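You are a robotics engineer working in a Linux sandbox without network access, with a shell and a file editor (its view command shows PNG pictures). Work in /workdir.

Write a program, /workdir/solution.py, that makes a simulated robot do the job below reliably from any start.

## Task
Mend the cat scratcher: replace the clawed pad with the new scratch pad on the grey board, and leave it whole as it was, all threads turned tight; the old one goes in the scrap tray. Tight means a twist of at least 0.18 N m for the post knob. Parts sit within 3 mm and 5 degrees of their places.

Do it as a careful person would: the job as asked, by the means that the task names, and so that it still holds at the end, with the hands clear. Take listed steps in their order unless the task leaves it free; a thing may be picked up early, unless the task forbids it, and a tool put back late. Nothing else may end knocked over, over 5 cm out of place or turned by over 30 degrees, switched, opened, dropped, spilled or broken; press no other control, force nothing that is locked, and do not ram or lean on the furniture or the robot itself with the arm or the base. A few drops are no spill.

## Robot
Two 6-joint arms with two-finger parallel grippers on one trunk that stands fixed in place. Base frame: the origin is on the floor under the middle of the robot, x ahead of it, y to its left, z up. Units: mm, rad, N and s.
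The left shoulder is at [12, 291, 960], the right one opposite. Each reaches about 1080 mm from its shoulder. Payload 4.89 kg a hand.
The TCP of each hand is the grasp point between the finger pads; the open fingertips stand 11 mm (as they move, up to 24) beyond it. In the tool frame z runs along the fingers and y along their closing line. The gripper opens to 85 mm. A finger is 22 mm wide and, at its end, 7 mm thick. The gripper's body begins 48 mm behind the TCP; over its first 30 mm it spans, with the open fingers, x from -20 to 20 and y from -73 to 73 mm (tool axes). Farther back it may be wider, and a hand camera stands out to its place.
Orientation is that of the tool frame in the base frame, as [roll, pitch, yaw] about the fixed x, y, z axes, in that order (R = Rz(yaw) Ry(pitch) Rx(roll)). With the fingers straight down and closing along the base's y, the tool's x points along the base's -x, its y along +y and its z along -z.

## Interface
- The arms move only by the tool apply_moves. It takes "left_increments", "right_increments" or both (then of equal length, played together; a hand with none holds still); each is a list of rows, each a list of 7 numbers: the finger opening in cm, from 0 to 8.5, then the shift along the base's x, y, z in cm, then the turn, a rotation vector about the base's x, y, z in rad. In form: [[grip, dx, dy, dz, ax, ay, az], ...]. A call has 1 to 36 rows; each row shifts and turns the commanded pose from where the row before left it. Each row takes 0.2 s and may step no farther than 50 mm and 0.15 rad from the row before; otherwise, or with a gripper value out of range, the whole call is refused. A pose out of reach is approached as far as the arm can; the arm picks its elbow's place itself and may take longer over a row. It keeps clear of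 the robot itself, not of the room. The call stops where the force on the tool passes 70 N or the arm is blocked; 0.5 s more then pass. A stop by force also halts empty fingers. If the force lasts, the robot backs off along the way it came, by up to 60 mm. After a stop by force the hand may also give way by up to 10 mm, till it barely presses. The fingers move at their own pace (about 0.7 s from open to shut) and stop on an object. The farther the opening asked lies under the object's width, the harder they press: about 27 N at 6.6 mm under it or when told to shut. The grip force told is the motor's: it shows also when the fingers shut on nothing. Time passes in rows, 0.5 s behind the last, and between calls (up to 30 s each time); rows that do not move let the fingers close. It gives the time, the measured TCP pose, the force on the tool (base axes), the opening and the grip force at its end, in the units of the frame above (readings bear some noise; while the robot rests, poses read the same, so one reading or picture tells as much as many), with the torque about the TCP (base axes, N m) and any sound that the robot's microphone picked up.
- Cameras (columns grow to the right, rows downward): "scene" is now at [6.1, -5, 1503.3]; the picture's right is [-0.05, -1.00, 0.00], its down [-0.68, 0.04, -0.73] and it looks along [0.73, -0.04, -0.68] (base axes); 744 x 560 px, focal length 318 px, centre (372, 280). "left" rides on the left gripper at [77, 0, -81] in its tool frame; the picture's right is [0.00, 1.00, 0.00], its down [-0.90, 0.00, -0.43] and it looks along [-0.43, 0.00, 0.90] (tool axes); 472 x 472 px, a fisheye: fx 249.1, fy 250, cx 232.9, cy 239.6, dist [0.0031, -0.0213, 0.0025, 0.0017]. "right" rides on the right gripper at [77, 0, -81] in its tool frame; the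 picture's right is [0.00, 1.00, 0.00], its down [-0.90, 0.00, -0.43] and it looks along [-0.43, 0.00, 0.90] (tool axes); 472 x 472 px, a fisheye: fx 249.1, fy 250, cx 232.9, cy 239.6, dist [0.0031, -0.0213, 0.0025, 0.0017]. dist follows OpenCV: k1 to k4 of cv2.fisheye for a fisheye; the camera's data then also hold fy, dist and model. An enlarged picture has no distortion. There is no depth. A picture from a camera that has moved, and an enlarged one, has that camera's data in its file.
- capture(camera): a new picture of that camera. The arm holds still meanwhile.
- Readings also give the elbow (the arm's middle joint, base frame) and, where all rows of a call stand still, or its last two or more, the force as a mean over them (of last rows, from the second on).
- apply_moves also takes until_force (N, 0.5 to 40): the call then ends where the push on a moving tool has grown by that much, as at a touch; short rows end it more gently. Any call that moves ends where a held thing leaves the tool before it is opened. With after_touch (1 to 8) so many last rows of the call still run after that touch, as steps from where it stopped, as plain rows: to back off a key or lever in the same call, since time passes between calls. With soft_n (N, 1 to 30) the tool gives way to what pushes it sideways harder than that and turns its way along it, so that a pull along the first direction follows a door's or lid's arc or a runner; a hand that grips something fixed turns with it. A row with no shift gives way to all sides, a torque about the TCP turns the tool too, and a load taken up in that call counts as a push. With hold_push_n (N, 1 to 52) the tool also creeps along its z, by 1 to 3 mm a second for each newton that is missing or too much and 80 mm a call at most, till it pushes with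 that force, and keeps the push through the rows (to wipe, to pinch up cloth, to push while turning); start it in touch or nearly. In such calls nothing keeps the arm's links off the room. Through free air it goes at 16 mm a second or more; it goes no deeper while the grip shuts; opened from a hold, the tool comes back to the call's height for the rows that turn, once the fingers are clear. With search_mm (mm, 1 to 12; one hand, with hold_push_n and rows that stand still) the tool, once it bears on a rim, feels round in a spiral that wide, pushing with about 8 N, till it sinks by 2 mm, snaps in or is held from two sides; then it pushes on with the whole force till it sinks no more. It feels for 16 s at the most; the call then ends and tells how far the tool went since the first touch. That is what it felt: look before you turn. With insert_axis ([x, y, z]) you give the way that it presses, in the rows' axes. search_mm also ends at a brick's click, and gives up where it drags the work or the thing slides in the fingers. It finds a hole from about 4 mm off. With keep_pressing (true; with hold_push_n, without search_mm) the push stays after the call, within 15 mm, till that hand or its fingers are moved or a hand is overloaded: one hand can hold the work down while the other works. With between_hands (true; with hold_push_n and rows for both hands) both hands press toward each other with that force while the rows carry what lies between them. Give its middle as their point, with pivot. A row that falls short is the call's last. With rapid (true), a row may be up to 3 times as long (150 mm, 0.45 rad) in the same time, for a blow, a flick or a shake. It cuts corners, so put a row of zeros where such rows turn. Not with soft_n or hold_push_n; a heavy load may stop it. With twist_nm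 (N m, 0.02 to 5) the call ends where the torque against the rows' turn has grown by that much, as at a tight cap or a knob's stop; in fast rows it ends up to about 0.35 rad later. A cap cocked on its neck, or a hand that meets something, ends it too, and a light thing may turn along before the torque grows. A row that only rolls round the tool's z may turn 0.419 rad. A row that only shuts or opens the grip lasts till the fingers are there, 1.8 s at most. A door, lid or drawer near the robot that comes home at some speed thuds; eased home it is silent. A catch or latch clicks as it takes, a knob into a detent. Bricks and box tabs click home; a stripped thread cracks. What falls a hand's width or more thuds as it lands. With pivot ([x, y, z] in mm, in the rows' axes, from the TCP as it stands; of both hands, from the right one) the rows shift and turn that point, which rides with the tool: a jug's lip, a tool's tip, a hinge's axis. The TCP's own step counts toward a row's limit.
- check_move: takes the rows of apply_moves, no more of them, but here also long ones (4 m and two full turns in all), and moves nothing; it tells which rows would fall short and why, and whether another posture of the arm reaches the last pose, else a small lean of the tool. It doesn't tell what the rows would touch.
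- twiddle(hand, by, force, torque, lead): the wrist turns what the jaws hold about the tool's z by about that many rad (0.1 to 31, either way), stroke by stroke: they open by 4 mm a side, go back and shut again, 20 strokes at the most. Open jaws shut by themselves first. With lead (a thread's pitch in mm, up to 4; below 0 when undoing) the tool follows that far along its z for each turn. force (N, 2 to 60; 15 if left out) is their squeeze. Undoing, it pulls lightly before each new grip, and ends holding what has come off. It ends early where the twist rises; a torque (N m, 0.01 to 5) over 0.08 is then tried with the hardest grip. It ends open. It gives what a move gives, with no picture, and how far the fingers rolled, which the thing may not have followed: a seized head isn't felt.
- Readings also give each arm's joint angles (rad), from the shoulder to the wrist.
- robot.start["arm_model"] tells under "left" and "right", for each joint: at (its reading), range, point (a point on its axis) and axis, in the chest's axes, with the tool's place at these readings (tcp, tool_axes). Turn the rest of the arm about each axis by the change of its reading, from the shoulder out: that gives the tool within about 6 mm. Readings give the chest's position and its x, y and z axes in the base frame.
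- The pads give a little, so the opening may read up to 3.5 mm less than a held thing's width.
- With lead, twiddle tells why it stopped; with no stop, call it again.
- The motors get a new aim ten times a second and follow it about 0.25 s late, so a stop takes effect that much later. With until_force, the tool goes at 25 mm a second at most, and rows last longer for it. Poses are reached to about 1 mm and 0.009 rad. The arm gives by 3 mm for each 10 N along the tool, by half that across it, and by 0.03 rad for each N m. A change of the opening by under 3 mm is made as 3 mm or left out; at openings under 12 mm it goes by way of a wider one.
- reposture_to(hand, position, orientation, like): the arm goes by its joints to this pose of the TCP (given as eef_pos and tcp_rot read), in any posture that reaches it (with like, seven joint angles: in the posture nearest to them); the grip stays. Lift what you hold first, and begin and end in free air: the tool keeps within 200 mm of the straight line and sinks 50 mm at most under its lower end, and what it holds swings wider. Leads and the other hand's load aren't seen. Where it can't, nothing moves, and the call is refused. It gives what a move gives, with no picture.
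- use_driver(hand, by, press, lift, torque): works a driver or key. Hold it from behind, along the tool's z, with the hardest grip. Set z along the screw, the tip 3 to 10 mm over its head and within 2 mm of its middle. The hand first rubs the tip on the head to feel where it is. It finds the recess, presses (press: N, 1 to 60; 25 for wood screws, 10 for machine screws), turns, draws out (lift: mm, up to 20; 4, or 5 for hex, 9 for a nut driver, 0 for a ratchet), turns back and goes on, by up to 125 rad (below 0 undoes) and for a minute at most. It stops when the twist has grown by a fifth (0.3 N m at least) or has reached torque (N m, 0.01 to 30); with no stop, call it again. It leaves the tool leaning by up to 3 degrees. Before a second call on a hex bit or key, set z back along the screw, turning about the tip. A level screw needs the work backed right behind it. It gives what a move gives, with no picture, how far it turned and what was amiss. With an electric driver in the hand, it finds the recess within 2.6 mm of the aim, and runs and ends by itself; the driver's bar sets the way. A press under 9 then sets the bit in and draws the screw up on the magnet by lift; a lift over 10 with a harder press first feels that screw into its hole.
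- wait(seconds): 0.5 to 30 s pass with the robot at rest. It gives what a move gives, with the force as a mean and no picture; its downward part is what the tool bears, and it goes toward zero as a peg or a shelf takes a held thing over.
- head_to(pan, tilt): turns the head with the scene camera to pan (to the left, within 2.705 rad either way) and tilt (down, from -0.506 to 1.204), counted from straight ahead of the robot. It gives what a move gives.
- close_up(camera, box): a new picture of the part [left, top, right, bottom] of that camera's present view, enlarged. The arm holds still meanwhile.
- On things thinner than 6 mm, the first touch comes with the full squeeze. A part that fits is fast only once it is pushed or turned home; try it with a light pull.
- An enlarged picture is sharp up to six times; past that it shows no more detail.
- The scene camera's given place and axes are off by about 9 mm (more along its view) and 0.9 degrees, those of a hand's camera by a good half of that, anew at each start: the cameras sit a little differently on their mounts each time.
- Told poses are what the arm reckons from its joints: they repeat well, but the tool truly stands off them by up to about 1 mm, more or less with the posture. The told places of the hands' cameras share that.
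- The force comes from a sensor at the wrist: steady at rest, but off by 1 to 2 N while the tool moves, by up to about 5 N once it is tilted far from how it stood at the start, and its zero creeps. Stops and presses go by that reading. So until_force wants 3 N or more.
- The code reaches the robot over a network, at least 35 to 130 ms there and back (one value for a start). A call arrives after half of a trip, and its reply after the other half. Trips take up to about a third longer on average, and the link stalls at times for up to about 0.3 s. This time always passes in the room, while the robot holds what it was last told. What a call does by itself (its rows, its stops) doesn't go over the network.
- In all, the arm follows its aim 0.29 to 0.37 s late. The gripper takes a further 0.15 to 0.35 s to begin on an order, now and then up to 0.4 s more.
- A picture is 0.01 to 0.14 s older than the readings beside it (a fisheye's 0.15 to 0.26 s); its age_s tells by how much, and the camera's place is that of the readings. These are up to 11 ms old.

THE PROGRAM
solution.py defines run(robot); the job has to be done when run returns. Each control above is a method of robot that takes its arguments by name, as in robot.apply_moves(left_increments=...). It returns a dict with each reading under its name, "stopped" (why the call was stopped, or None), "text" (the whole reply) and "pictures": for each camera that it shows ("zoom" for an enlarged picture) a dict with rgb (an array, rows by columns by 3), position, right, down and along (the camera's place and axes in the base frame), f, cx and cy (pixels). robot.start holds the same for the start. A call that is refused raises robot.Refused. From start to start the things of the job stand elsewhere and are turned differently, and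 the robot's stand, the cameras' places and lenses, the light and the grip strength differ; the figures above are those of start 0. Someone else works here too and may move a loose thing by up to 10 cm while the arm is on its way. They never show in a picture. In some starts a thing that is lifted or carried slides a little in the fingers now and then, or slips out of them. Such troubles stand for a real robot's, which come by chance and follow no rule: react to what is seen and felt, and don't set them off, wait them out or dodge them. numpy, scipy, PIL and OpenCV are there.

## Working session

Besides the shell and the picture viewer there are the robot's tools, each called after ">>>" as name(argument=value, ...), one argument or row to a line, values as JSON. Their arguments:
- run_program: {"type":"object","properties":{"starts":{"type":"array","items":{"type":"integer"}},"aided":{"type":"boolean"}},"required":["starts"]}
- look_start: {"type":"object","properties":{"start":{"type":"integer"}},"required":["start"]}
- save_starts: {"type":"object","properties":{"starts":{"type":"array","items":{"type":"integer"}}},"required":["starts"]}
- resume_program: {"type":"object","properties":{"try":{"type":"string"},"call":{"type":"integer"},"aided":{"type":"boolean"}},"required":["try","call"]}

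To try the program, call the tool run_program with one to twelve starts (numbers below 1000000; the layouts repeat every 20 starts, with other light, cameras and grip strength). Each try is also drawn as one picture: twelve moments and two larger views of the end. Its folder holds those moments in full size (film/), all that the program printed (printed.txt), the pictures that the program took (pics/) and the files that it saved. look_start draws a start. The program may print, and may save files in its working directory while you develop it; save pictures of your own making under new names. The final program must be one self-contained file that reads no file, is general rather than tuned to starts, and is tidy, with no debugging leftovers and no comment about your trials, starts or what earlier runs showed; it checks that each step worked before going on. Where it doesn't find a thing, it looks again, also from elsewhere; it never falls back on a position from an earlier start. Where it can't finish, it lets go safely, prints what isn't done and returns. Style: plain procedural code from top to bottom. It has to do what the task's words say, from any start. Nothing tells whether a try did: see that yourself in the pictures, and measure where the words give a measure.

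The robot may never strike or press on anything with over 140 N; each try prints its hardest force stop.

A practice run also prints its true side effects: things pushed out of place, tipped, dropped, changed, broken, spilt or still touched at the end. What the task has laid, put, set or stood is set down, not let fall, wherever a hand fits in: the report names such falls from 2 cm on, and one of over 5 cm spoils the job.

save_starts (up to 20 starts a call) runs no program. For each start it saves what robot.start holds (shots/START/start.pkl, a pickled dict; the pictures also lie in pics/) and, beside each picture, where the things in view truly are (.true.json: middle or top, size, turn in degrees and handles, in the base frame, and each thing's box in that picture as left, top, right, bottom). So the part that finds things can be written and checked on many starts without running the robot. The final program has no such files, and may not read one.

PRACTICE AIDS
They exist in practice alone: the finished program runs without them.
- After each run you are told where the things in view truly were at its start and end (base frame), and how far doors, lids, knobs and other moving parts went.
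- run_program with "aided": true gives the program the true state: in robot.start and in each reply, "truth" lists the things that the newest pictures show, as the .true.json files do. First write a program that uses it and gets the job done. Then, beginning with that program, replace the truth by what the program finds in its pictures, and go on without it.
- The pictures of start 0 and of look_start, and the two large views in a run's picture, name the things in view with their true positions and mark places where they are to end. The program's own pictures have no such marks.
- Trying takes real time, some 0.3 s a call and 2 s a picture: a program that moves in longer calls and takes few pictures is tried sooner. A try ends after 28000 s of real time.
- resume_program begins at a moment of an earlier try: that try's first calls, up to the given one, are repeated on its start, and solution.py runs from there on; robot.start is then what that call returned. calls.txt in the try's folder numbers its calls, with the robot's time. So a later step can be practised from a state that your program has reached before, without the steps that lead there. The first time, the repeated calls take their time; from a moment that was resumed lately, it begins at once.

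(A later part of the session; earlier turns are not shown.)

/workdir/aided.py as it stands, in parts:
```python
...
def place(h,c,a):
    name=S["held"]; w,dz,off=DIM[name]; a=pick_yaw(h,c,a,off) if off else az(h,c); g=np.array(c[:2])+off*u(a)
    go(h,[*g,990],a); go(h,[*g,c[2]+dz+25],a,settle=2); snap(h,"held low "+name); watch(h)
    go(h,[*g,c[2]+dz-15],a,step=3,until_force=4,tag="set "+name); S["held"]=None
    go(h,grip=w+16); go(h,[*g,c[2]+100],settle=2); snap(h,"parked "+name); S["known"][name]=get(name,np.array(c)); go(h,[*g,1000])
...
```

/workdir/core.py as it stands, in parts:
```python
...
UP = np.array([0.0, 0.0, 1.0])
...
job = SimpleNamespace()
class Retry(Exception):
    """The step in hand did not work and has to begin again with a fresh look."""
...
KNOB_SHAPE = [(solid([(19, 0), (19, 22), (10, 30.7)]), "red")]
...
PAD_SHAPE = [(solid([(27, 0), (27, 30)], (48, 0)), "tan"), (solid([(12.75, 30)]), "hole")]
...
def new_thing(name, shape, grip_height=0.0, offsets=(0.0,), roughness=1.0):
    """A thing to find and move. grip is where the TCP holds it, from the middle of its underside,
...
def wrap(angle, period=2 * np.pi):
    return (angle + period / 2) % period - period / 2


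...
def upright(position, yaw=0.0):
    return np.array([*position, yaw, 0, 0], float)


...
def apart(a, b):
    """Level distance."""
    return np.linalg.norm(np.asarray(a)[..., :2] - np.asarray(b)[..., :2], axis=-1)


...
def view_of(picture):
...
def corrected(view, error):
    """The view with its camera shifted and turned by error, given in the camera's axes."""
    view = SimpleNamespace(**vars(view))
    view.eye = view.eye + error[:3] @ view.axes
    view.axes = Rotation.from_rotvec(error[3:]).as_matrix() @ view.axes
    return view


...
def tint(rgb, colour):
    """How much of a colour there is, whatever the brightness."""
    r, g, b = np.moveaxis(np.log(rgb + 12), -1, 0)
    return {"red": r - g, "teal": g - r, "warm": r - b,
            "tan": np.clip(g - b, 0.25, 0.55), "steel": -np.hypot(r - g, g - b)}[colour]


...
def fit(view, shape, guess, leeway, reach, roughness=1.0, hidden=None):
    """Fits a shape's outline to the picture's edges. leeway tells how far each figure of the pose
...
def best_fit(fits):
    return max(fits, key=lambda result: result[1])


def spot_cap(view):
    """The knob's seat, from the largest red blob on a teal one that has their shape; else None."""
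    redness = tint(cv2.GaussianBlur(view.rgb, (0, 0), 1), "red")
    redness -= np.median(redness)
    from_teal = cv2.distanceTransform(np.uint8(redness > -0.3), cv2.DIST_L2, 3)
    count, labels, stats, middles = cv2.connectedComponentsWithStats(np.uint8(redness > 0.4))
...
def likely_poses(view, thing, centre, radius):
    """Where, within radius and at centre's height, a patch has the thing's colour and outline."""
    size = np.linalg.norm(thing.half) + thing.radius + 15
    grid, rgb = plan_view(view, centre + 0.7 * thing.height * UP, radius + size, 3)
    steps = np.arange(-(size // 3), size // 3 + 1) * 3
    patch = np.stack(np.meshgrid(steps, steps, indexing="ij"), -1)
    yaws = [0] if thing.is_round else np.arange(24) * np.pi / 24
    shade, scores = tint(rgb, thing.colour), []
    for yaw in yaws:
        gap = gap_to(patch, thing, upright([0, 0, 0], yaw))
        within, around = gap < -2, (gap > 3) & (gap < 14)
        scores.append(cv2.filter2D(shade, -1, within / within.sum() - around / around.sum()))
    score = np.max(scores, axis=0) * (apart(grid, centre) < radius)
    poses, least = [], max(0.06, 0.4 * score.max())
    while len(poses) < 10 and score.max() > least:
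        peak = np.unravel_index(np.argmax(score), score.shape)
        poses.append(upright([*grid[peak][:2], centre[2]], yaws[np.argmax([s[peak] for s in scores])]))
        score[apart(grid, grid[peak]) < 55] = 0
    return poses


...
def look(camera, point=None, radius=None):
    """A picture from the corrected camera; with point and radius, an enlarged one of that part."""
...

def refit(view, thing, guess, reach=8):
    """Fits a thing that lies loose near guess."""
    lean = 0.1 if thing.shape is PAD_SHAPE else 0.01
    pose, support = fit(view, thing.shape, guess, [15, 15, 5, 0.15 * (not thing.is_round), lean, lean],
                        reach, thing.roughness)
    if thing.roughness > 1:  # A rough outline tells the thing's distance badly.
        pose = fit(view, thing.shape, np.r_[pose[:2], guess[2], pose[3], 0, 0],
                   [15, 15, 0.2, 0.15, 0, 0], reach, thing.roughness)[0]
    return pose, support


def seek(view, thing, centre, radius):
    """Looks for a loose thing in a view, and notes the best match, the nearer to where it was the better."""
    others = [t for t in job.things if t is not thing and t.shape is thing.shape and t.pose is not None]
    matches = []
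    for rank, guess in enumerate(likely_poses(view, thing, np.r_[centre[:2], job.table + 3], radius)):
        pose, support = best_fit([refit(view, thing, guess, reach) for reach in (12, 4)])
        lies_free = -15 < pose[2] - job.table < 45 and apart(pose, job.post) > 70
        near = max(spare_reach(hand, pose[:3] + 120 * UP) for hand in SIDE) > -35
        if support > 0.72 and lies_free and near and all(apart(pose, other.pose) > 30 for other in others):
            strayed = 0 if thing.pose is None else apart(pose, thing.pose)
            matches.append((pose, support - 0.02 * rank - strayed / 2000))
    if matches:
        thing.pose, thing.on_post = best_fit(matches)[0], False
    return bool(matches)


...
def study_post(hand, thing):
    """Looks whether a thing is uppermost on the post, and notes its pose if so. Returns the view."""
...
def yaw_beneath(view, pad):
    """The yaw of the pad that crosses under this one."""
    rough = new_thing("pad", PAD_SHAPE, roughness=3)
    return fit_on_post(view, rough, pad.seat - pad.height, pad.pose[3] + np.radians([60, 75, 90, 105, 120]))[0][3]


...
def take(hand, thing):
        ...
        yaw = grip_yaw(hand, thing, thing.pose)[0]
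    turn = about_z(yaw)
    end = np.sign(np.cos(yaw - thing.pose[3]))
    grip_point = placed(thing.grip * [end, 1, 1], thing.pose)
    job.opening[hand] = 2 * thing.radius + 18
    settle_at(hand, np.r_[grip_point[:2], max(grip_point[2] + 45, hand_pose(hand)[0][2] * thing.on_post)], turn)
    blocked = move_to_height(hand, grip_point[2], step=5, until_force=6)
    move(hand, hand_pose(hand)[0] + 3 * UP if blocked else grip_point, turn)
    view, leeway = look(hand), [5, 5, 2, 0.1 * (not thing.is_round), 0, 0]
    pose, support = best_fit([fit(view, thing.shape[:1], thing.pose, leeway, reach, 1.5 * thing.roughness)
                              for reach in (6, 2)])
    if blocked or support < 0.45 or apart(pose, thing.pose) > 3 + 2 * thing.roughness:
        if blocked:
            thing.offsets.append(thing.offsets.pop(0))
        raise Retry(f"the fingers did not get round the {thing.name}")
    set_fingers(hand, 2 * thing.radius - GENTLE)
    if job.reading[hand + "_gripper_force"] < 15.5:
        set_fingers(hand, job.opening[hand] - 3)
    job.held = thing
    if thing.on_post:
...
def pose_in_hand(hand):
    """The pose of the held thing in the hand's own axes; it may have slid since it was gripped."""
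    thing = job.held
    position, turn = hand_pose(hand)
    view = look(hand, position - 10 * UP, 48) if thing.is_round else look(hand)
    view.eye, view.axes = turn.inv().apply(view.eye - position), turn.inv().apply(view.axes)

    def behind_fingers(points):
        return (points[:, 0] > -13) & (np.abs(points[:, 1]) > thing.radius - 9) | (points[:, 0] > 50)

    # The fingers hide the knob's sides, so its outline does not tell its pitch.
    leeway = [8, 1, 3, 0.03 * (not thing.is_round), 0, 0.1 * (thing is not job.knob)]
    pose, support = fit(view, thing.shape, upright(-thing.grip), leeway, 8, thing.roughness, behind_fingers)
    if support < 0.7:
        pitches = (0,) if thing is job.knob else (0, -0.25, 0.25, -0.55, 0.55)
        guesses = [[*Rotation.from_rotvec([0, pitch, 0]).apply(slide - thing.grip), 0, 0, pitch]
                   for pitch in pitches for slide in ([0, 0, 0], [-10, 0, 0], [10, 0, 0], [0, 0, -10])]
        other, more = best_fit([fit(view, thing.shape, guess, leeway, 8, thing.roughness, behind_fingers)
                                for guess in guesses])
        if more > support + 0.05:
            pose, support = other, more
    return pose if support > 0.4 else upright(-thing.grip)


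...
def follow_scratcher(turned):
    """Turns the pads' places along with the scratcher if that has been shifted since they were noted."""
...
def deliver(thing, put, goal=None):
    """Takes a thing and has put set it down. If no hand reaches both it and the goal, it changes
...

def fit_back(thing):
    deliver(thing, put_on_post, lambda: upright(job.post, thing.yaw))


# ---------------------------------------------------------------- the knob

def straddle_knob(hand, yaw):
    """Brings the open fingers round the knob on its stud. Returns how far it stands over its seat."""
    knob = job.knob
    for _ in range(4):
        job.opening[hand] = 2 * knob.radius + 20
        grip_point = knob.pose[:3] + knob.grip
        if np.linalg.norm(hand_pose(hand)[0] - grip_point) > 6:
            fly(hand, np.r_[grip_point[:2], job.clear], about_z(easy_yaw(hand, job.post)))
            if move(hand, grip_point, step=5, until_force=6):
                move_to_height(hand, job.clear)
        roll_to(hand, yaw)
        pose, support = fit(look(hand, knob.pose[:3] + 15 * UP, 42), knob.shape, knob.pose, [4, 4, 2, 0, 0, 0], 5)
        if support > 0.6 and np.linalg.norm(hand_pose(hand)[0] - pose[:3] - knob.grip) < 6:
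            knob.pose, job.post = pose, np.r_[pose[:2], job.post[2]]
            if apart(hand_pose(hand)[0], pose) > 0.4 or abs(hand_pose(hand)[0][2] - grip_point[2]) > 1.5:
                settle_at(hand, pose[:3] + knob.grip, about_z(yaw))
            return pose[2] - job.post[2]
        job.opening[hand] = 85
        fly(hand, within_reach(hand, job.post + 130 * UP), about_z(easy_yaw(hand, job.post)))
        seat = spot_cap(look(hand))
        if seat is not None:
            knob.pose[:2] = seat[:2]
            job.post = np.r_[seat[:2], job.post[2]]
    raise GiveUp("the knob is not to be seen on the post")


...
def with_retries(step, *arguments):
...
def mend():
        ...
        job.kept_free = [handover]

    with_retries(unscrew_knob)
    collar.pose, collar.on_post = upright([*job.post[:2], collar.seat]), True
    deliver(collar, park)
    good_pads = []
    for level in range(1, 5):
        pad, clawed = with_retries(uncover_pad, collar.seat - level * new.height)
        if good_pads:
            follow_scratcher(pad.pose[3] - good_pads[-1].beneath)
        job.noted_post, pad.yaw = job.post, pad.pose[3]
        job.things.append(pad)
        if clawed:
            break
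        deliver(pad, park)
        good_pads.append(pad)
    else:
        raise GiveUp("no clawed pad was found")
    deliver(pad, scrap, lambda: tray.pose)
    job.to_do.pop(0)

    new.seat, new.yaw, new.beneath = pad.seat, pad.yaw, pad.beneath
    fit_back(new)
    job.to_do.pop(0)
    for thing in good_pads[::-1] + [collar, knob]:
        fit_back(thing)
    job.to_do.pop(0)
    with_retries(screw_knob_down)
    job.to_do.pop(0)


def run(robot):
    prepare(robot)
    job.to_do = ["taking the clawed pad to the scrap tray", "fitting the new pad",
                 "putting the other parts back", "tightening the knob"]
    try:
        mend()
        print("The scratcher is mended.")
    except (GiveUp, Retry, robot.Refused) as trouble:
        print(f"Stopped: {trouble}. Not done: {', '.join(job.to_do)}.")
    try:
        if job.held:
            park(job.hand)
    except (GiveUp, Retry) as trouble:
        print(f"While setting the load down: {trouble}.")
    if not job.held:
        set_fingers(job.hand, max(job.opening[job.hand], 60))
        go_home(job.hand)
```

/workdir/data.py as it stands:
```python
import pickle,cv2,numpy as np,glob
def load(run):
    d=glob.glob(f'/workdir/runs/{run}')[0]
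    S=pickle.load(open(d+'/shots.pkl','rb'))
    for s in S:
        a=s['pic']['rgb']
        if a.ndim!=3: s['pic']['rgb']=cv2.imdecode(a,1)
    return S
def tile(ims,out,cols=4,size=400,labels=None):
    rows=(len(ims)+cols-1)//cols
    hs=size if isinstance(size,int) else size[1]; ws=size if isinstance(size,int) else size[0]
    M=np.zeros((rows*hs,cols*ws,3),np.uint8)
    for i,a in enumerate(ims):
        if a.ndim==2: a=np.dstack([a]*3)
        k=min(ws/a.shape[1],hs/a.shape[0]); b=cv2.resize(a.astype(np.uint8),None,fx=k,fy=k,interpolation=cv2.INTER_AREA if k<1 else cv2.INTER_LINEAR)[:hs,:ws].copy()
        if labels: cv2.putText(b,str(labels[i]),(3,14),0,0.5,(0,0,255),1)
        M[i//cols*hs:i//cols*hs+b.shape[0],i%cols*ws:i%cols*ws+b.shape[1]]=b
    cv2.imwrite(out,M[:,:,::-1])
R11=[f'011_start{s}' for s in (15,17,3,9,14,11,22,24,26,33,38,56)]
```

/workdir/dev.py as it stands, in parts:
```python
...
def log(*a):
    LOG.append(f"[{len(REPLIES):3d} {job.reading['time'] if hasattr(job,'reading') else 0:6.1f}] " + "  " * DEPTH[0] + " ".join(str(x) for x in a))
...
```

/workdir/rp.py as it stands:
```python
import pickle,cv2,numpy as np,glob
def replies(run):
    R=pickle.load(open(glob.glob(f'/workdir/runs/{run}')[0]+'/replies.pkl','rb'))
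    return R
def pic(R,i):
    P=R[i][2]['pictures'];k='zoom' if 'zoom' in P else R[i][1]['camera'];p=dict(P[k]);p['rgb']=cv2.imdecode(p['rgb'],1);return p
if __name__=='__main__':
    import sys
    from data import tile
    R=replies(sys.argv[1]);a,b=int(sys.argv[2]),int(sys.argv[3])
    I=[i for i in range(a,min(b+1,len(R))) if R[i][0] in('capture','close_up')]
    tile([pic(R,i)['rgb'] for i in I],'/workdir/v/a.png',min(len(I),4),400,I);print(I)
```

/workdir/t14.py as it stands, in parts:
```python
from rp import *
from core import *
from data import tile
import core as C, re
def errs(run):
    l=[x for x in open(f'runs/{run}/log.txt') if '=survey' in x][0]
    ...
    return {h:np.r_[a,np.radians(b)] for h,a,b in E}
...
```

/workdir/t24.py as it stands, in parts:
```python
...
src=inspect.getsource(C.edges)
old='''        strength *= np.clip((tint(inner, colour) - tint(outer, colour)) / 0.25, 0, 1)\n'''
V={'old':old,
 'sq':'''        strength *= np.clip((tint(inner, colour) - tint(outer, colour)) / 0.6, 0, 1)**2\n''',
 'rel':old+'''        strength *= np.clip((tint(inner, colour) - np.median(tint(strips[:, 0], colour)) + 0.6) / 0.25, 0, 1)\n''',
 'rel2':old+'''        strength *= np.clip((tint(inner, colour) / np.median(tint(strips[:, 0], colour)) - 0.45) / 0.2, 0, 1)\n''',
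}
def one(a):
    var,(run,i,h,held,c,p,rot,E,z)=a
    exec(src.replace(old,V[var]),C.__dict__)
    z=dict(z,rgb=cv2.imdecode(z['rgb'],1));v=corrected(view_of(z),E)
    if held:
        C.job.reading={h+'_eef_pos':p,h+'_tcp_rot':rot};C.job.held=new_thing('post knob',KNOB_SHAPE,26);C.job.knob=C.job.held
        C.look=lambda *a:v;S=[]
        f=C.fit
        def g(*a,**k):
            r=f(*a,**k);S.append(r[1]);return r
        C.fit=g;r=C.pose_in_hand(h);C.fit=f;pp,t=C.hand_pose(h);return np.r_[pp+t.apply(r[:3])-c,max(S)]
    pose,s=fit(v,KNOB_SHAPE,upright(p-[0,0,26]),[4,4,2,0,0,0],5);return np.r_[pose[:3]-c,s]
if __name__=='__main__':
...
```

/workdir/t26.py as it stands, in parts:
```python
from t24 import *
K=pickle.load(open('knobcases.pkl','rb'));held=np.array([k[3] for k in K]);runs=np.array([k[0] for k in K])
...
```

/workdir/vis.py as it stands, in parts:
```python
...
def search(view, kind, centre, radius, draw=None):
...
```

```bash
cd /workdir && cat > t30.py <<'E'
import pickle,numpy as np,sys
run=sys.argv[1];a,b=int(sys.argv[2]),int(sys.argv[3])
R=pickle.load(open(f'runs/{run}/replies.pkl','rb'))
for i in range(a,b+1):
    n,kw,r=R[i];T=r.get('truth') or []
    h='left' if 'left_increments' in kw else 'right' if 'right_increments' in kw else None
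    s=' '.join(f"{t['name'][:7]}@{t['centre'][0]:.0f},{t['centre'][1]:.0f},{t['centre'][2]:.0f}/{t['yaw']:.0f}/{t.get('tilt')}" for t in T if 'centre' in t and (t['centre'][2]>835 and 'pad' in t['name'] or 'collar' in t['name']))
    print(i,n[:5],r.get('time'),r.get(h+'_eef_pos') if h else '',r.get(h+'_ft_force') if h else '',s)
E
python t30.py 021_start213 276 290; python t30.py 021_start215 286 294;python t30.py 021_start216 152 166
```

```text
276 apply 476.5 [774.5, 65.2, 998.0] [0.4, -0.2, -0.7] scratch@775,65,845/-138/0 scratch@774,64,875/-57/0 scratch@774,64,905/-148/0 post co@774,66,983/-78/0
277 close None   scratch@775,65,845/-138/0 scratch@774,64,875/-57/0 scratch@774,64,905/-148/0 post co@774,66,983/-78/0
278 apply 477.9 [774.7, 65.2, 978.8] [0.1, -0.7, -0.1] scratch@775,65,845/-138/0 scratch@774,64,875/-57/0 scratch@774,64,905/-148/0 post co@774,66,964/-78/0
279 apply 479.9 [774.6, 65.2, 962.0] [-0.3, -0.3, -0.3] scratch@775,65,845/-138/0 scratch@774,64,875/-57/0 scratch@774,64,905/-148/0 post co@774,66,947/-78/0
280 apply 481.2 [774.5, 65.0, 962.1] [-0.4, -0.8, -0.5] scratch@775,65,845/-138/0 scratch@774,64,875/-57/0 scratch@774,64,905/-148/0 post co@774,66,947/-78/0
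281 apply 485.1 [774.6, 64.9, 948.0] [0.6, -0.5, -0.5] scratch@775,65,845/-138/0 scratch@774,64,875/-59/0 scratch@774,63,905/-143/0 post co@774,65,933/-78/0
282 apply 486.8 [774.7, 64.6, 941.7] [-0.7, -0.4, 0.6] scratch@775,65,845/-138/0 scratch@775,64,875/-59/0 scratch@774,63,905/-143/0 post co@774,65,927/-78/0
283 wait 487.8   scratch@775,65,845/-138/0 scratch@774,64,875/-59/0 scratch@774,63,905/-143/0 post co@774,65,927/-78/0
284 apply 489.3 [774.5, 65.3, 941.7] [-0.6, -0.1, -0.7] scratch@775,65,845/-138/0 scratch@774,64,875/-59/0 scratch@774,63,905/-143/0 post co@774,65,927/-79/0
285 apply 491.1 [774.2, 65.0, 997.1] [-0.4, -0.3, -0.6] scratch@775,65,845/-138/0 scratch@774,64,875/-59/0 scratch@774,63,905/-143/0 post co@774,65,927/-79/0
286 apply 492.4 [775.1, 64.9, 998.3] [-0.3, -0.7, -0.8] scratch@775,65,845/-138/0 scratch@774,64,875/-59/0 scratch@774,63,905/-143/0 post co@774,65,927/-79/0
287 close None   scratch@775,65,845/-138/0 scratch@774,64,875/-59/0 scratch@774,63,905/-143/0 post co@774,65,927/-79/0
288 captu None   scratch@775,65,845/-138/0 scratch@774,64,875/-59/0 scratch@774,63,905/-143/0 post co@774,65,927/-79/0
289 apply 494.9 [651.1, 168.8, 997.9] [0.4, -0.9, -0.5] scratch@775,65,845/-138/0 scratch@774,64,875/-59/0 scratch@774,63,905/-143/0 post co@774,65,927/-79/0
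290 apply 496.8 [650.7, 168.0, 849.3] [0.6, -0.6, 0.2] scratch@775,65,845/-138/0 scratch@774,64,875/-59/0 scratch@774,63,905/-143/0 post co@774,65,927/-79/0
286 apply 468.1 [704.5, 11.4, 978.9] [-0.4, 0.6, 0.2] scratch@705,11,845/-171/0 scratch@705,11,875/89/0 scratch@706,12,905/179/0 post co@705,12,964/-103/0
287 apply 469.4 [705.5, 12.2, 980.2] [0.0, 0.6, 0.1] scratch@705,11,845/-171/0 scratch@705,11,875/89/0 scratch@706,12,905/179/0 post co@706,13,965/-103/0
288 apply 470.6 [704.4, 12.3, 979.0] [-0.1, 0.6, 0.4] scratch@705,11,845/-171/0 scratch@705,11,875/89/0 scratch@706,12,905/179/0 post co@705,13,964/-103/1
289 apply 472.5 [704.4, 12.2, 962.6] [-0.5, 0.5, 0.4] scratch@705,11,845/-171/0 scratch@705,11,875/89/0 scratch@706,12,905/179/0 post co@705,13,947/-103/1
290 apply 473.7 [704.3, 12.1, 962.6] [-0.6, 0.5, 0.7] scratch@705,11,845/-171/0 scratch@705,11,875/89/0 scratch@706,12,905/179/0 post co@705,13,947/-103/0
291 apply 477.6 [704.9, 11.3, 948.0] [-0.3, 0.7, 0.0] scratch@705,12,845/-171/0 scratch@706,11,875/89/0 scratch@705,10,905/-179/0 post co@705,12,932/-103/0
292 apply 479.2 [704.9, 11.3, 942.5] [-0.1, 0.4, 1.0] scratch@705,12,845/-171/0 scratch@706,11,875/89/0 scratch@705,10,905/-179/0 post co@705,12,927/-103/0
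293 wait 480.2   scratch@705,12,845/-171/0 scratch@706,11,875/89/0 scratch@705,10,905/-179/0 post co@705,12,927/-103/0
294 apply 481.7 [704.9, 11.3, 942.5] [-0.5, 0.6, 0.8] scratch@705,12,845/-171/0 scratch@706,11,875/89/0 scratch@705,10,905/-179/0 post co@705,12,927/-103/0
152 apply 269.8 [800.2, 13.6, 996.4] [0.0, 0.1, -0.9] scratch@765,17,845/-174/0 scratch@765,17,905/176/0 post co@669,-126,747/-113/0 clawed @765,17,875/-94/0
153 apply 271.2 [800.4, 13.7, 996.3] [-0.4, 0.8, -0.8] scratch@765,17,845/-174/0 scratch@765,17,905/176/0 post co@669,-126,747/-113/0 clawed @765,17,875/-94/0
154 apply 272.6 [800.1, 14.8, 996.6] [0.0, 0.5, -0.3] scratch@765,17,845/-174/0 scratch@765,17,905/176/0 post co@669,-126,747/-113/0 clawed @765,17,875/-94/0
155 apply 276.7 [800.5, 14.8, 914.5] [-0.2, 0.5, 0.1] scratch@765,17,845/-174/0 scratch@765,17,905/176/0 post co@669,-126,747/-113/0 clawed @765,17,875/-94/0
156 apply 278.1 [800.6, 14.8, 914.6] [-0.7, 0.3, -0.4] scratch@765,17,845/-174/0 scratch@765,17,905/176/0 post co@669,-126,747/-113/0 clawed @765,17,875/-94/0
157 captu None   scratch@765,17,845/-174/0 scratch@765,17,905/176/0 post co@669,-126,747/-113/0 clawed @765,17,875/-94/0
158 apply 280.3 [800.3, 14.5, 914.8] [-0.8, -1.0, -0.3] scratch@765,17,845/-174/0 scratch@765,17,906/176/1 post co@669,-126,747/-113/0 clawed @766,18,875/-97/0
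159 apply 281.5 [800.6, 14.2, 914.6] [-0.3, 0.2, 0.1] scratch@765,17,845/-174/0 scratch@765,17,905/176/0 post co@669,-126,747/-113/0 clawed @766,18,875/-97/0
160 apply 286.4 [800.3, 14.0, 996.7] [-0.1, 0.3, -0.4] scratch@765,17,845/-174/0 scratch@765,17,987/176/0 post co@669,-126,747/-113/0 clawed @766,18,875/-97/0
161 apply 288.7 [866.7, 160.7, 997.1] [-0.5, 0.1, -0.9] scratch@765,17,845/-174/0 scratch@832,169,987/165/0 post co@669,-126,747/-113/0 clawed @766,18,875/-97/0
162 apply 290.8 [866.7, 160.0, 799.4] [-0.1, 0.1, -0.6] scratch@765,17,845/-174/0 post co@669,-126,747/-113/0 clawed @766,18,875/-97/0
163 captu None   scratch@765,17,845/-174/0 post co@669,-126,747/-113/0 clawed @766,18,875/-97/0
164 apply 292.4 [867.9, 160.0, 799.2] [-0.4, 0.4, -0.8] scratch@765,17,845/-174/0 post co@669,-126,747/-113/0 clawed @766,18,875/-97/0
165 apply 296.1 [866.5, 160.2, 764.7] [0.0, 0.1, -0.3] scratch@765,17,845/-174/0 post co@669,-126,747/-113/0 clawed @766,18,875/-97/0
166 wait 297.2   scratch@765,17,845/-174/0 post co@669,-126,747/-113/0 clawed @766,18,875/-97/0
```

```bash
cd /workdir && cat > t31.py <<'E'
import pickle,numpy as np,sys,glob,re
for d in sorted(glob.glob('runs/02[01]_*')+glob.glob('runs/01[6789]_*')):
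    R=pickle.load(open(d+'/replies.pkl','rb'));L=open(d+'/log.txt').read().split('\n')
    ph=[(int(l[1:4]),l[13:].strip()[:28]) for l in L if re.match(r'\[.{10}\] (deliver|unscrew|screw_knob)',l)]
    last={};out=[];b0=None
    for i,(n,kw,r) in enumerate(R):
        T=r.get('truth') or []
        B=[t for t in T if 'base' in t['name']]
        if not B: continue
        if b0 is None: b0=B[0]['yaw']
        b1=B[0]['yaw']
        for t in T:
            if 'pad' in t['name'] and np.hypot(*np.subtract(t['centre'][:2],B[0]['centre'][:2]))<5 and round(t['centre'][2]) in(785,815,845,875,905):
                k=(t['name'][0],round(t['centre'][2]));y=(t['yaw']-B[0]['yaw'])%180
                if k not in last: last[k]=y
                if abs((y-last[k]+90)%180-90)>=2:
                    out.append(f"{k[0]}{k[1]}:{last[k]:.0f}>{y:.0f}@{i}({[p for c,p in ph if c<=i][-1:]})");last[k]=y
    print(d[5:],'base',b1-b0 if b0 is not None else None,out)
print(last)
E
python t31.py | cut -c1-260
grep -h "=fit_on_post pad" runs/021_*/log.txt runs/019_*/log.txt | python -c "
import sys,re,numpy as np
D={}
for l in sys.stdin:
    m=re.search(r'pad \[.*?, .*?, (.*?)\].*support (.*?) \| err.*yaw (\S+) tilt.*\((.*)\)',l)
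    if m: D.setdefault((round(float(m[1])/10),m[4]),[]).append((float(m[3]),float(m[2])))
for k,v in sorted(D.items()): v=np.array(v);print(k,len(v),np.round(np.percentile(v[:,0],[0,5,50,95,100]),1),np.round(np.percentile(v[:,1],[0,50]),2))"
```

```text
016_start103 base 0.0 []
016_start106 base 1.0 []
016_start107 base 2.0 ["c875:20>18@187(['deliver clawed pad scrap <la'])", "s875:20>18@261(['deliver good pad put_on_post'])", "s905:110>104@261(['deliver good pad put_on_post'])", "s905:104>109@289(['deliver good pad put_on_post'])"]
016_start111 base 0.0 []
016_start113 base 0.0 []
016_start114 base 2.0 []
016_start115 base 0.0 []
016_start116 base 0.0 []
016_start117 base 0.0 []
016_start118 base 0.0 []
016_start119 base 0.0 []
016_start120 base 4.0 []
017_start103 base 0.0 []
017_start106 base 0.0 []
017_start107 base 0.0 []
017_start109 base -1.0 []
017_start111 base -1.0 []
017_start113 base -1.0 []
017_start114 base -4.0 []
017_start116 base 0.0 ["s875:19>21@279(['deliver good pad put_on_post'])"]
017_start117 base 0.0 []
017_start118 base 128.0 ["s845:120>114@118(['unscrew_knob'])", "s905:110>103@118(['unscrew_knob'])", "c875:20>13@118(['unscrew_knob'])"]
018_start104 base 0.0 []
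018_start111 base 0.0 []
018_start118 base 0.0 []
019_start200 base 1.0 []
019_start201 base 1.0 []
019_start202 base 0.0 []
019_start203 base 1.0 []
019_start204 base 1.0 ["s875:20>22@264(['deliver good pad put_on_post'])"]
019_start205 base 6.0 []
019_start206 base 0.0 []
019_start207 base 1.0 []
019_start208 base 0.0 []
019_start209 base 0.0 []
019_start210 base 0.0 []
019_start211 base 3.0 []
020_start200 base 0.0 []
020_start203 base 1.0 []
020_start205 base 0.0 []
020_start211 base 0.0 []
021_start212 base 0.0 []
021_start213 base 0.0 ["s875:21>19@281(['deliver collar put_on_post <'])", "s905:110>115@281(['deliver collar put_on_post <'])"]
021_start214 base 0.0 ["c875:20>22@192(['deliver clawed pad scrap <la'])"]
021_start215 base 0.0 ["s905:110>112@291(['deliver collar put_on_post <'])"]
021_start216 base -1.0 ["c875:20>17@158(['deliver good pad park'])"]
021_start217 base 0.0 []
021_start218 base 0.0 []
021_start219 base 0.0 []
021_start223 base 0.0 []
021_start225 base 0.0 []
021_start226 base 1.0 ["c875:20>22@206(['deliver clawed pad scrap <la'])"]
021_start231 base -4.0 ["c875:20>18@196(['deliver clawed pad scrap <la'])"]
{('s', 785): 120.0, ('s', 815): 30.0, ('s', 845): 120.0, ('s', 905): 110.0, ('c', 875): 18.0, ('s', 875): 20.0}
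(83, 'scratch pad') 47 [-0.9 -0.8 -0.3  0.5  0.7] [0.52 0.6 ]
(86, 'clawed pad') 96 [-73.7  -1.3   0.    2.   37.7] [0.28 0.62]
(86, 'scratch pad') 23 [-0.7 -0.5  0.   0.5  0.8] [0.61 0.66]
(89, 'scratch pad') 45 [-0.6 -0.6 -0.1  0.4  1.5] [0.61 0.82]
```

```bash
cd /workdir && cat > t32.py <<'E'
import glob,re,numpy as np
B=[];D=[]
for d in sorted(glob.glob('runs/02[01]_*')+glob.glob('runs/01[6789]_*')):
    L=open(d+'/log.txt').read().split('\n')
    for i,l in enumerate(L):
        g=lambda l:[float(x) for x in re.search(r'support (.*?) \| err.*yaw (\S+) tilt',l).groups()]
        try:
            if '=is_clawed False' in l: B.append(g(L[i+1]))
            if '=is_clawed True' in l: D.append(g(L[i-1]))
        except Exception as e: print(d,l)
for X in (B,D):
    X=np.array(X);print(len(X),np.round(np.sort(X[:,1]),1),np.round(np.percentile(X[:,0],[0,50]),2))
E
python t32.py
```

```text
46 [-2.3 -1.1 -1.1 -1.  -1.  -1.  -0.9 -0.8 -0.8 -0.8 -0.7 -0.7 -0.5 -0.4
 -0.2  0.   0.   0.1  0.2  0.2  0.3  0.4  0.4  0.5  0.5  0.5  0.5  0.6
  0.7  0.8  0.9  0.9  1.   1.   1.   1.   1.1  1.1  1.2  1.3  1.3  1.4
  1.5  1.5  1.6  1.9] [0.39 0.52]
46 [-0.9 -0.8 -0.8 -0.8 -0.7 -0.6 -0.6 -0.5 -0.5 -0.4 -0.4 -0.4 -0.3 -0.3
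 -0.3 -0.2 -0.1 -0.1 -0.1 -0.1  0.   0.1  0.1  0.2  0.2  0.3  0.4  0.4
  0.5  0.5  0.7  0.7  0.8  0.8  0.9  0.9  1.1  1.2  1.3  1.3  1.4  1.4
  1.7  1.9  2.1  2.3] [0.61 0.8 ]
```

```bash
cd /workdir && python - <<'E'
s=open('core.py').read()
def rep(a,b,n=1):
    global s
    assert s.count(a)==n,(s.count(a),a)
    s=s.replace(a,b)
rep('''    return {"red": r - g, "teal": g - r, "warm": r - b,
            "tan": np.clip(g - b, 0.25, 0.55), "steel": -np.hypot(r - g, g - b)}[colour]
''','''    return {"red": r - g, "teal": g - r, "warm": r - b, "tan": g - b, "steel": -np.hypot(r - g, g - b)}[colour]
''')
rep('''        strength *= np.clip((tint(inner, colour) - tint(outer, colour)) / 0.25, 0, 1)
''','''        within, body = tint(inner, colour), np.median(tint(strips[:, 0], colour))
        strength *= np.clip((within - tint(outer, colour)) / 0.25, 0, 1) * np.clip((within - body + 0.6) / 0.25, 0, 1)
''')
rep('''    return max(fits, key=lambda result: result[1])

''','''    return max(fits, key=lambda result: result[1])


def fit_twice(view, shape, guess, leeway, reach, *rest):
    """The better of a fit that reaches far and a short one, which a neighbour's edge cannot draw off."""
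    return best_fit([fit(view, shape, guess, leeway, span, *rest) for span in (reach, reach / 3)])

''')
rep('''    shade, scores = tint(rgb, thing.colour), []
''','''    shade, scores = tint(rgb, thing.colour), []
    if thing.colour == "tan":  # Pale wood is not to count, whatever the camera's colour cast.
        pale = min(np.median(shade) + 0.07, 0.25)
        shade = np.clip(shade, pale, pale + 0.3)
''')
rep('''def refit(view, thing, guess, reach=8):
    """Fits a thing that lies loose near guess."""
    lean = 0.1 if thing.shape is PAD_SHAPE else 0.01
    pose, support = fit(view, thing.shape, guess, [15, 15, 5, 0.15 * (not thing.is_round), lean, lean],
                        reach, thing.roughness)
    if thing.roughness > 1:  # A rough outline tells the thing's distance badly.
        pose = fit(view, thing.shape, np.r_[pose[:2], guess[2], pose[3], 0, 0],
                   [15, 15, 0.2, 0.15, 0, 0], reach, thing.roughness)[0]
    return pose, support
''','''def refit(view, thing, guess):
    """Fits a thing that lies loose near guess."""
    lean = 0.1 if thing.shape is PAD_SHAPE else 0.01
    leeway = [15, 15, 5, 0.15 * (not thing.is_round), lean, lean]
    pose, support = fit_twice(view, thing.shape, guess, leeway, 12, thing.roughness)
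    if thing.roughness > 1:  # A rough outline tells the thing's distance badly.
        level = upright([*pose[:2], guess[2]], pose[3])
        pose = fit_twice(view, thing.shape, level, [15, 15, 0.2, 0.15, 0, 0], 12, thing.roughness)[0]
    return pose, support
''')
rep('''    matches = []
    for rank, guess in enumerate(likely_poses(view, thing, np.r_[centre[:2], job.table + 3], radius)):
        pose, support = best_fit([refit(view, thing, guess, reach) for reach in (12, 4)])
''','''    guesses = likely_poses(view, thing, np.r_[centre[:2], job.table + 3], radius)
    if thing.pose is not None and apart(thing.pose, centre) < radius:
        guesses.append(upright([*thing.pose[:2], job.table + 3], thing.pose[3]))
    matches = []
    for rank, guess in enumerate(guesses):
        pose, support = refit(view, thing, guess)
''')
rep('''    view, leeway = look(hand), [5, 5, 2, 0.1 * (not thing.is_round), 0, 0]
    pose, support = best_fit([fit(view, thing.shape[:1], thing.pose, leeway, reach, 1.5 * thing.roughness)
                              for reach in (6, 2)])
''','''    leeway = [5, 5, 2, 0.1 * (not thing.is_round), 0, 0]
    pose, support = fit_twice(look(hand), thing.shape[:1], thing.pose, leeway, 6, 1.5 * thing.roughness)
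''')
rep('''    pose, support = fit(view, thing.shape, upright(-thing.grip), leeway, 8, thing.roughness, behind_fingers)
''','''    pose, support = fit_twice(view, thing.shape, upright(-thing.grip), leeway, 8, thing.roughness, behind_fingers)
''')
rep('''        pose, support = fit(look(hand, knob.pose[:3] + 15 * UP, 42), knob.shape, knob.pose, [4, 4, 2, 0, 0, 0], 5)
''','''        view = look(hand, knob.pose[:3] + 15 * UP, 42)
        pose, support = fit_twice(view, knob.shape, knob.pose, [4, 4, 2, 0, 0, 0], 5)
''')
rep('''def fit_back(thing):
    deliver(thing, put_on_post, lambda: upright(job.post, thing.yaw))
''','''def fit_back(thing):
    deliver(thing, put_on_post, lambda: upright(job.post, thing.yaw))


def lowest_askew(pads):
    """Which of the two uppermost pads on the post is turned out of its place, the lower first; else None."""
    view = study_post(job.main, pads[-1])
    if not pads[-1].on_post:
        raise Retry(f"the {pads[-1].name} is not to be seen on the post")
    yaws = {len(pads) - 2: yaw_beneath(view, pads[-1]), len(pads) - 1: pads[-1].pose[3]}
    follow_scratcher(yaws[len(pads) - 2] - pads[-1].beneath)
    for level, yaw in yaws.items():
        if level >= 0 and abs(wrap(yaw - pads[level].yaw, np.pi)) > np.radians(2.5):
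            return level
    return None


def build_up(pads):
    """Fits the pads, given from the bottom up, and the collar. A pad that is jostled out of its
    place meanwhile is uncovered and fitted anew."""
    parts, level = pads + [job.collar], 0
    for attempt in range(4):
        for thing in parts[:level:-1] if attempt else []:
            deliver(thing, park)
        for thing in parts[level:]:
            fit_back(thing)
        level = with_retries(lowest_askew, pads)
        if level is None:
            return
        print(f"The {pads[level].name} has turned out of its place.")
''')
rep('''        if good_pads:
            follow_scratcher(pad.pose[3] - good_pads[-1].beneath)
        job.noted_post, pad.yaw = job.post, pad.pose[3]
''','''        pad.yaw = pad.pose[3]
        if good_pads:
            # Lifting the pad above may have jostled this one, so the earlier sight of it counts too.
            follow_scratcher(pad.yaw - good_pads[-1].beneath)
            change = wrap(pad.yaw - good_pads[-1].beneath, np.pi)
            pad.yaw -= change / 2 * (abs(change) < 0.15)
        job.noted_post = job.post
''')
rep('''    fit_back(new)
    job.to_do.pop(0)
    for thing in good_pads[::-1] + [collar, knob]:
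        fit_back(thing)
    job.to_do.pop(0)
    with_retries(screw_knob_down)
''','''    build_up([new] + good_pads[::-1])
    job.to_do.pop(0)
    fit_back(knob)
    with_retries(screw_knob_down)
''')
rep('''    job.to_do = ["taking the clawed pad to the scrap tray", "fitting the new pad",
                 "putting the other parts back", "tightening the knob"]
''','''    job.to_do = ["taking the clawed pad to the scrap tray", "fitting the new pad and the parts over it",
                 "screwing the knob on tight"]
''')
open('core.py','w').write(s)
E
python -m pyflakes core.py; OMP_NUM_THREADS=1 python - <<'E'
import re
s=open('/workdir/t24.py').read()
s=s.replace("exec(src.replace(old,V[var]),C.__dict__)","pass").replace("pose,s=fit(v,KNOB","pose,s=fit_twice(v,KNOB").replace("Pool(8)","Pool(2)")
open('/workdir/t33.py','w').write(s)
E
OMP_NUM_THREADS=1 timeout 550 python t33.py new
```

```text
new straddle xy p50/p95/max [0.29 0.93 1.81] z [0.28 0.78 1.5 ] n z>2 0 support min/p5/p50 [0.74 0.82 0.88]
new held xy p50/p95/max [0.95 1.99 3.77] z [0.99 2.65 5.68] n z>2 14 support min/p5/p50 [0.   0.01 0.89]
python3.13: No module named pyflakes
```

```bash
cd /workdir && sed -i 's/from t24 import/from t33 import/' t26.py && OMP_NUM_THREADS=1 timeout 550 python t26.py
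```

```text
111 [1.06 2.1  3.77]
021_start217 399 [-3.4  1.6  4.7] 0.74
019_start202 111 [-1.4  2.2  1.5] 1.0
021_start217 325 [-1.3  0.5  2.3] 0.75
021_start231 118 [-2.4  0.8  0.1] 1.0
019_start203 108 [-2.3 -0.3  0.3] 1.0
019_start203 382 [-1.9 -0.4  1.3] 1.0
017_start107 109 [-1.9 -0.2  1.2] 1.0
019_start203 384 [-2.  -0.9  0.5] 0.99
```

View /workdir/v/a.png

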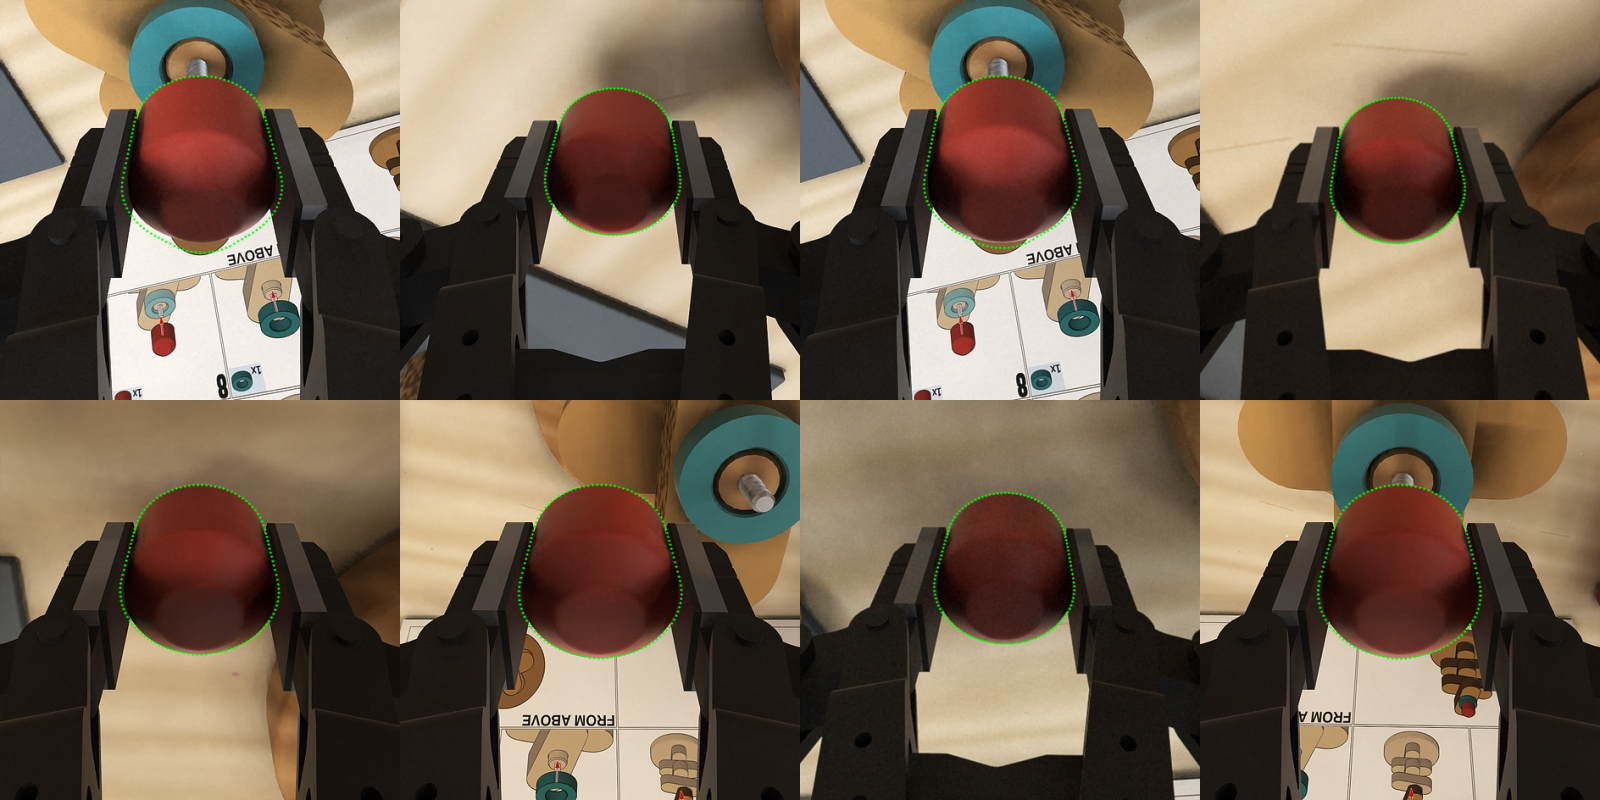

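```bash
cd /workdir && cat > t34.py <<'E'
from t14 import *
import pickle
K=pickle.load(open('knobcases.pkl','rb'))
for run,i,h,held,c,p,rot,E,z in K:
    if run=='021_start217' and held and i>300:
        z=dict(z,rgb=cv2.imdecode(z['rgb'],1));v=corrected(view_of(z),E)
        C.job.reading={h+'_eef_pos':p,h+'_tcp_rot':rot};C.job.held=new_thing('post knob',KNOB_SHAPE,26);C.job.knob=C.job.held
        C.look=lambda *a:v;f=C.fit;S=[]
        def g(*a,**k):
            r=f(*a,**k);S.append((a[4],np.round(r[0][:3],1).tolist(),round(r[1],2)));return r
        C.fit=g;r=C.pose_in_hand(h);C.fit=f
        print(i,np.round(r[:3],1),[(round(a,1),b,float(c)) for a,b,c in S])
E
OMP_NUM_THREADS=1 python t34.py
```

```text
322 [ -0.  -0. -26.] [(8, [0.0, 0.0, -26.0], 0.0), (2.7, [0.0, 0.0, -26.0], 0.0), (8, [0.0, 0.0, -26.0], 0.0), (8, [-10.3, -0.2, -25.6], 0.03), (8, [10.0, 0.0, -26.0], 0.0), (8, [0.0, 0.0, -36.0], 0.0)]
323 [ -0.2   0.3 -26.1] [(8, [-0.2, 0.3, -26.1], 0.93), (2.7, [-0.2, 0.3, -26.1], 0.93)]
325 [ -1.4  -0.3 -23.4] [(8, [-1.4, -0.3, -23.4], 0.75), (2.7, [-1.4, -0.3, -23.4], 0.74)]
359 [ -0.  -0. -26.] [(8, [0.0, 0.0, -26.0], 0.0), (2.7, [0.0, 0.0, -26.0], 0.0), (8, [0.0, 0.0, -26.0], 0.0), (8, [-10.8, -0.3, -25.5], 0.02), (8, [10.0, 0.0, -26.0], 0.0), (8, [0.0, 0.0, -36.0], 0.0)]
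360 [ -0.3   0.2 -25.8] [(8, [-0.3, 0.2, -25.8], 0.98), (2.7, [-0.3, 0.2, -25.8], 0.98)]
362 [ -0.    0.3 -26.1] [(8, [-1.0, 0.2, -24.3], 0.72), (2.7, [-0.0, 0.3, -26.1], 0.89)]
396 [ -0.  -0. -26.] [(8, [0.0, 0.0, -26.0], 0.0), (2.7, [0.0, 0.0, -26.0], 0.0), (8, [0.0, 0.0, -26.0], 0.0), (8, [-10.0, 0.0, -26.0], 0.0), (8, [10.0, 0.0, -26.0], 0.0), (8, [0.0, 0.0, -36.0], 0.0)]
397 [ -0.4   0.  -25.4] [(8, [-0.4, 0.0, -25.4], 1.0), (2.7, [-0.4, 0.0, -25.4], 1.0)]
399 [ -3.1   0.1 -20.8] [(8, [-3.1, 0.1, -20.8], 0.74), (2.7, [-2.7, 0.1, -21.4], 0.72)]
433 [ -0.7  -0.2 -25.8] [(8, [-0.7, -0.2, -25.8], 0.96), (2.7, [-0.7, -0.2, -25.8], 0.96)]
454 [ -0.  -0. -26.] [(8, [0.0, 0.0, -26.0], 0.0), (2.7, [0.0, 0.0, -26.0], 0.0), (8, [0.0, 0.0, -26.0], 0.0), (8, [-10.0, 0.0, -26.0], 0.0), (8, [10.0, 0.0, -26.0], 0.0), (8, [0.0, 0.0, -36.0], 0.0)]
455 [ -0.7   0.1 -25.3] [(8, [-0.7, 0.1, -25.3], 0.91), (2.7, [-0.7, 0.1, -25.3], 0.93)]
457 [ -0.4  -0.2 -25.6] [(8, [-0.4, -0.2, -25.6], 0.89), (2.7, [-0.4, -0.2, -25.6], 0.89)]
493 [ -0.  -0. -26.] [(8, [0.0, 0.0, -26.0], 0.0), (2.7, [0.0, 0.0, -26.0], 0.0), (8, [0.0, 0.0, -26.0], 0.0), (8, [-10.0, 0.0, -26.0], 0.0), (8, [10.0, 0.0, -26.0], 0.0), (8, [0.0, 0.0, -36.0], 0.0)]
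494 [ -1.1   0.  -25.3] [(8, [-1.1, 0.0, -25.3], 0.96), (2.7, [-1.1, 0.0, -25.3], 0.96)]
496 [ -0.8   0.2 -25.8] [(8, [-0.8, 0.2, -25.8], 0.89), (2.7, [-0.8, 0.3, -25.8], 0.89)]
```

```bash
cd /workdir && sed -i 's/(np.abs(points\[:, 1\]) > thing.radius - 9)/(np.abs(points[:, 1]) > 0.72 * thing.radius)/' core.py && OMP_NUM_THREADS=1 python t34.py | grep -v "0.0), (2.7" && OMP_NUM_THREADS=1 timeout 500 python t26.py
```

```text
323 [ -0.2   0.3 -26.1] [(8, [-0.2, 0.3, -26.1], 0.81), (2.7, [-0.2, 0.3, -26.1], 0.81)]
325 [ -0.9  -0.3 -24.2] [(8, [-0.9, -0.3, -24.2], 0.8), (2.7, [-0.9, -0.3, -24.2], 0.8)]
360 [ -0.3   0.2 -25.8] [(8, [-0.3, 0.2, -25.8], 0.87), (2.7, [-0.3, 0.2, -25.8], 0.85)]
362 [ -1.1   0.2 -24. ] [(8, [-1.1, 0.2, -24.0], 0.75), (2.7, [-1.1, 0.2, -24.0], 0.75)]
397 [ -0.4   0.1 -25.3] [(8, [-0.4, 0.1, -25.3], 0.89), (2.7, [-0.4, 0.0, -25.4], 0.85)]
399 [ -1.3   0.2 -24.1] [(8, [-1.3, 0.2, -24.1], 0.78), (2.7, [-1.3, 0.2, -24.1], 0.77)]
433 [ -0.7  -0.2 -25.7] [(8, [-0.7, -0.2, -25.7], 0.81), (2.7, [-0.7, -0.2, -25.7], 0.81)]
455 [ -0.7   0.1 -25.3] [(8, [-0.7, 0.1, -25.3], 0.81), (2.7, [-0.7, 0.1, -25.3], 0.8)]
457 [ -1.6  -0.2 -23.4] [(8, [-1.6, -0.2, -23.4], 0.8), (2.7, [-1.6, -0.2, -23.4], 0.8)]
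494 [ -1.1   0.1 -25.3] [(8, [-1.1, 0.1, -25.3], 0.81), (2.7, [-1.1, 0.1, -25.2], 0.81)]
496 [ -2.    0.2 -23.8] [(8, [-2.0, 0.2, -23.8], 0.76), (2.7, [-2.0, 0.2, -23.8], 0.76)]
111 [1.2  2.32 2.74]
019_start202 111 [-1.4  2.1  1.4] 1.0
017_start113 327 [-2.1 -0.9  1.7] 0.85
019_start201 358 [-2.7  0.4  0.6] 0.87
017_start103 348 [-2.2  0.1  1.7] 0.79
017_start111 107 [-2.3  0.6  1.1] 0.98
021_start223 115 [-2.1 -0.   1.6] 0.85
021_start231 118 [-2.4  0.8 -0. ] 1.0
017_start109 386 [-2.3 -0.1  0.8] 0.98
```

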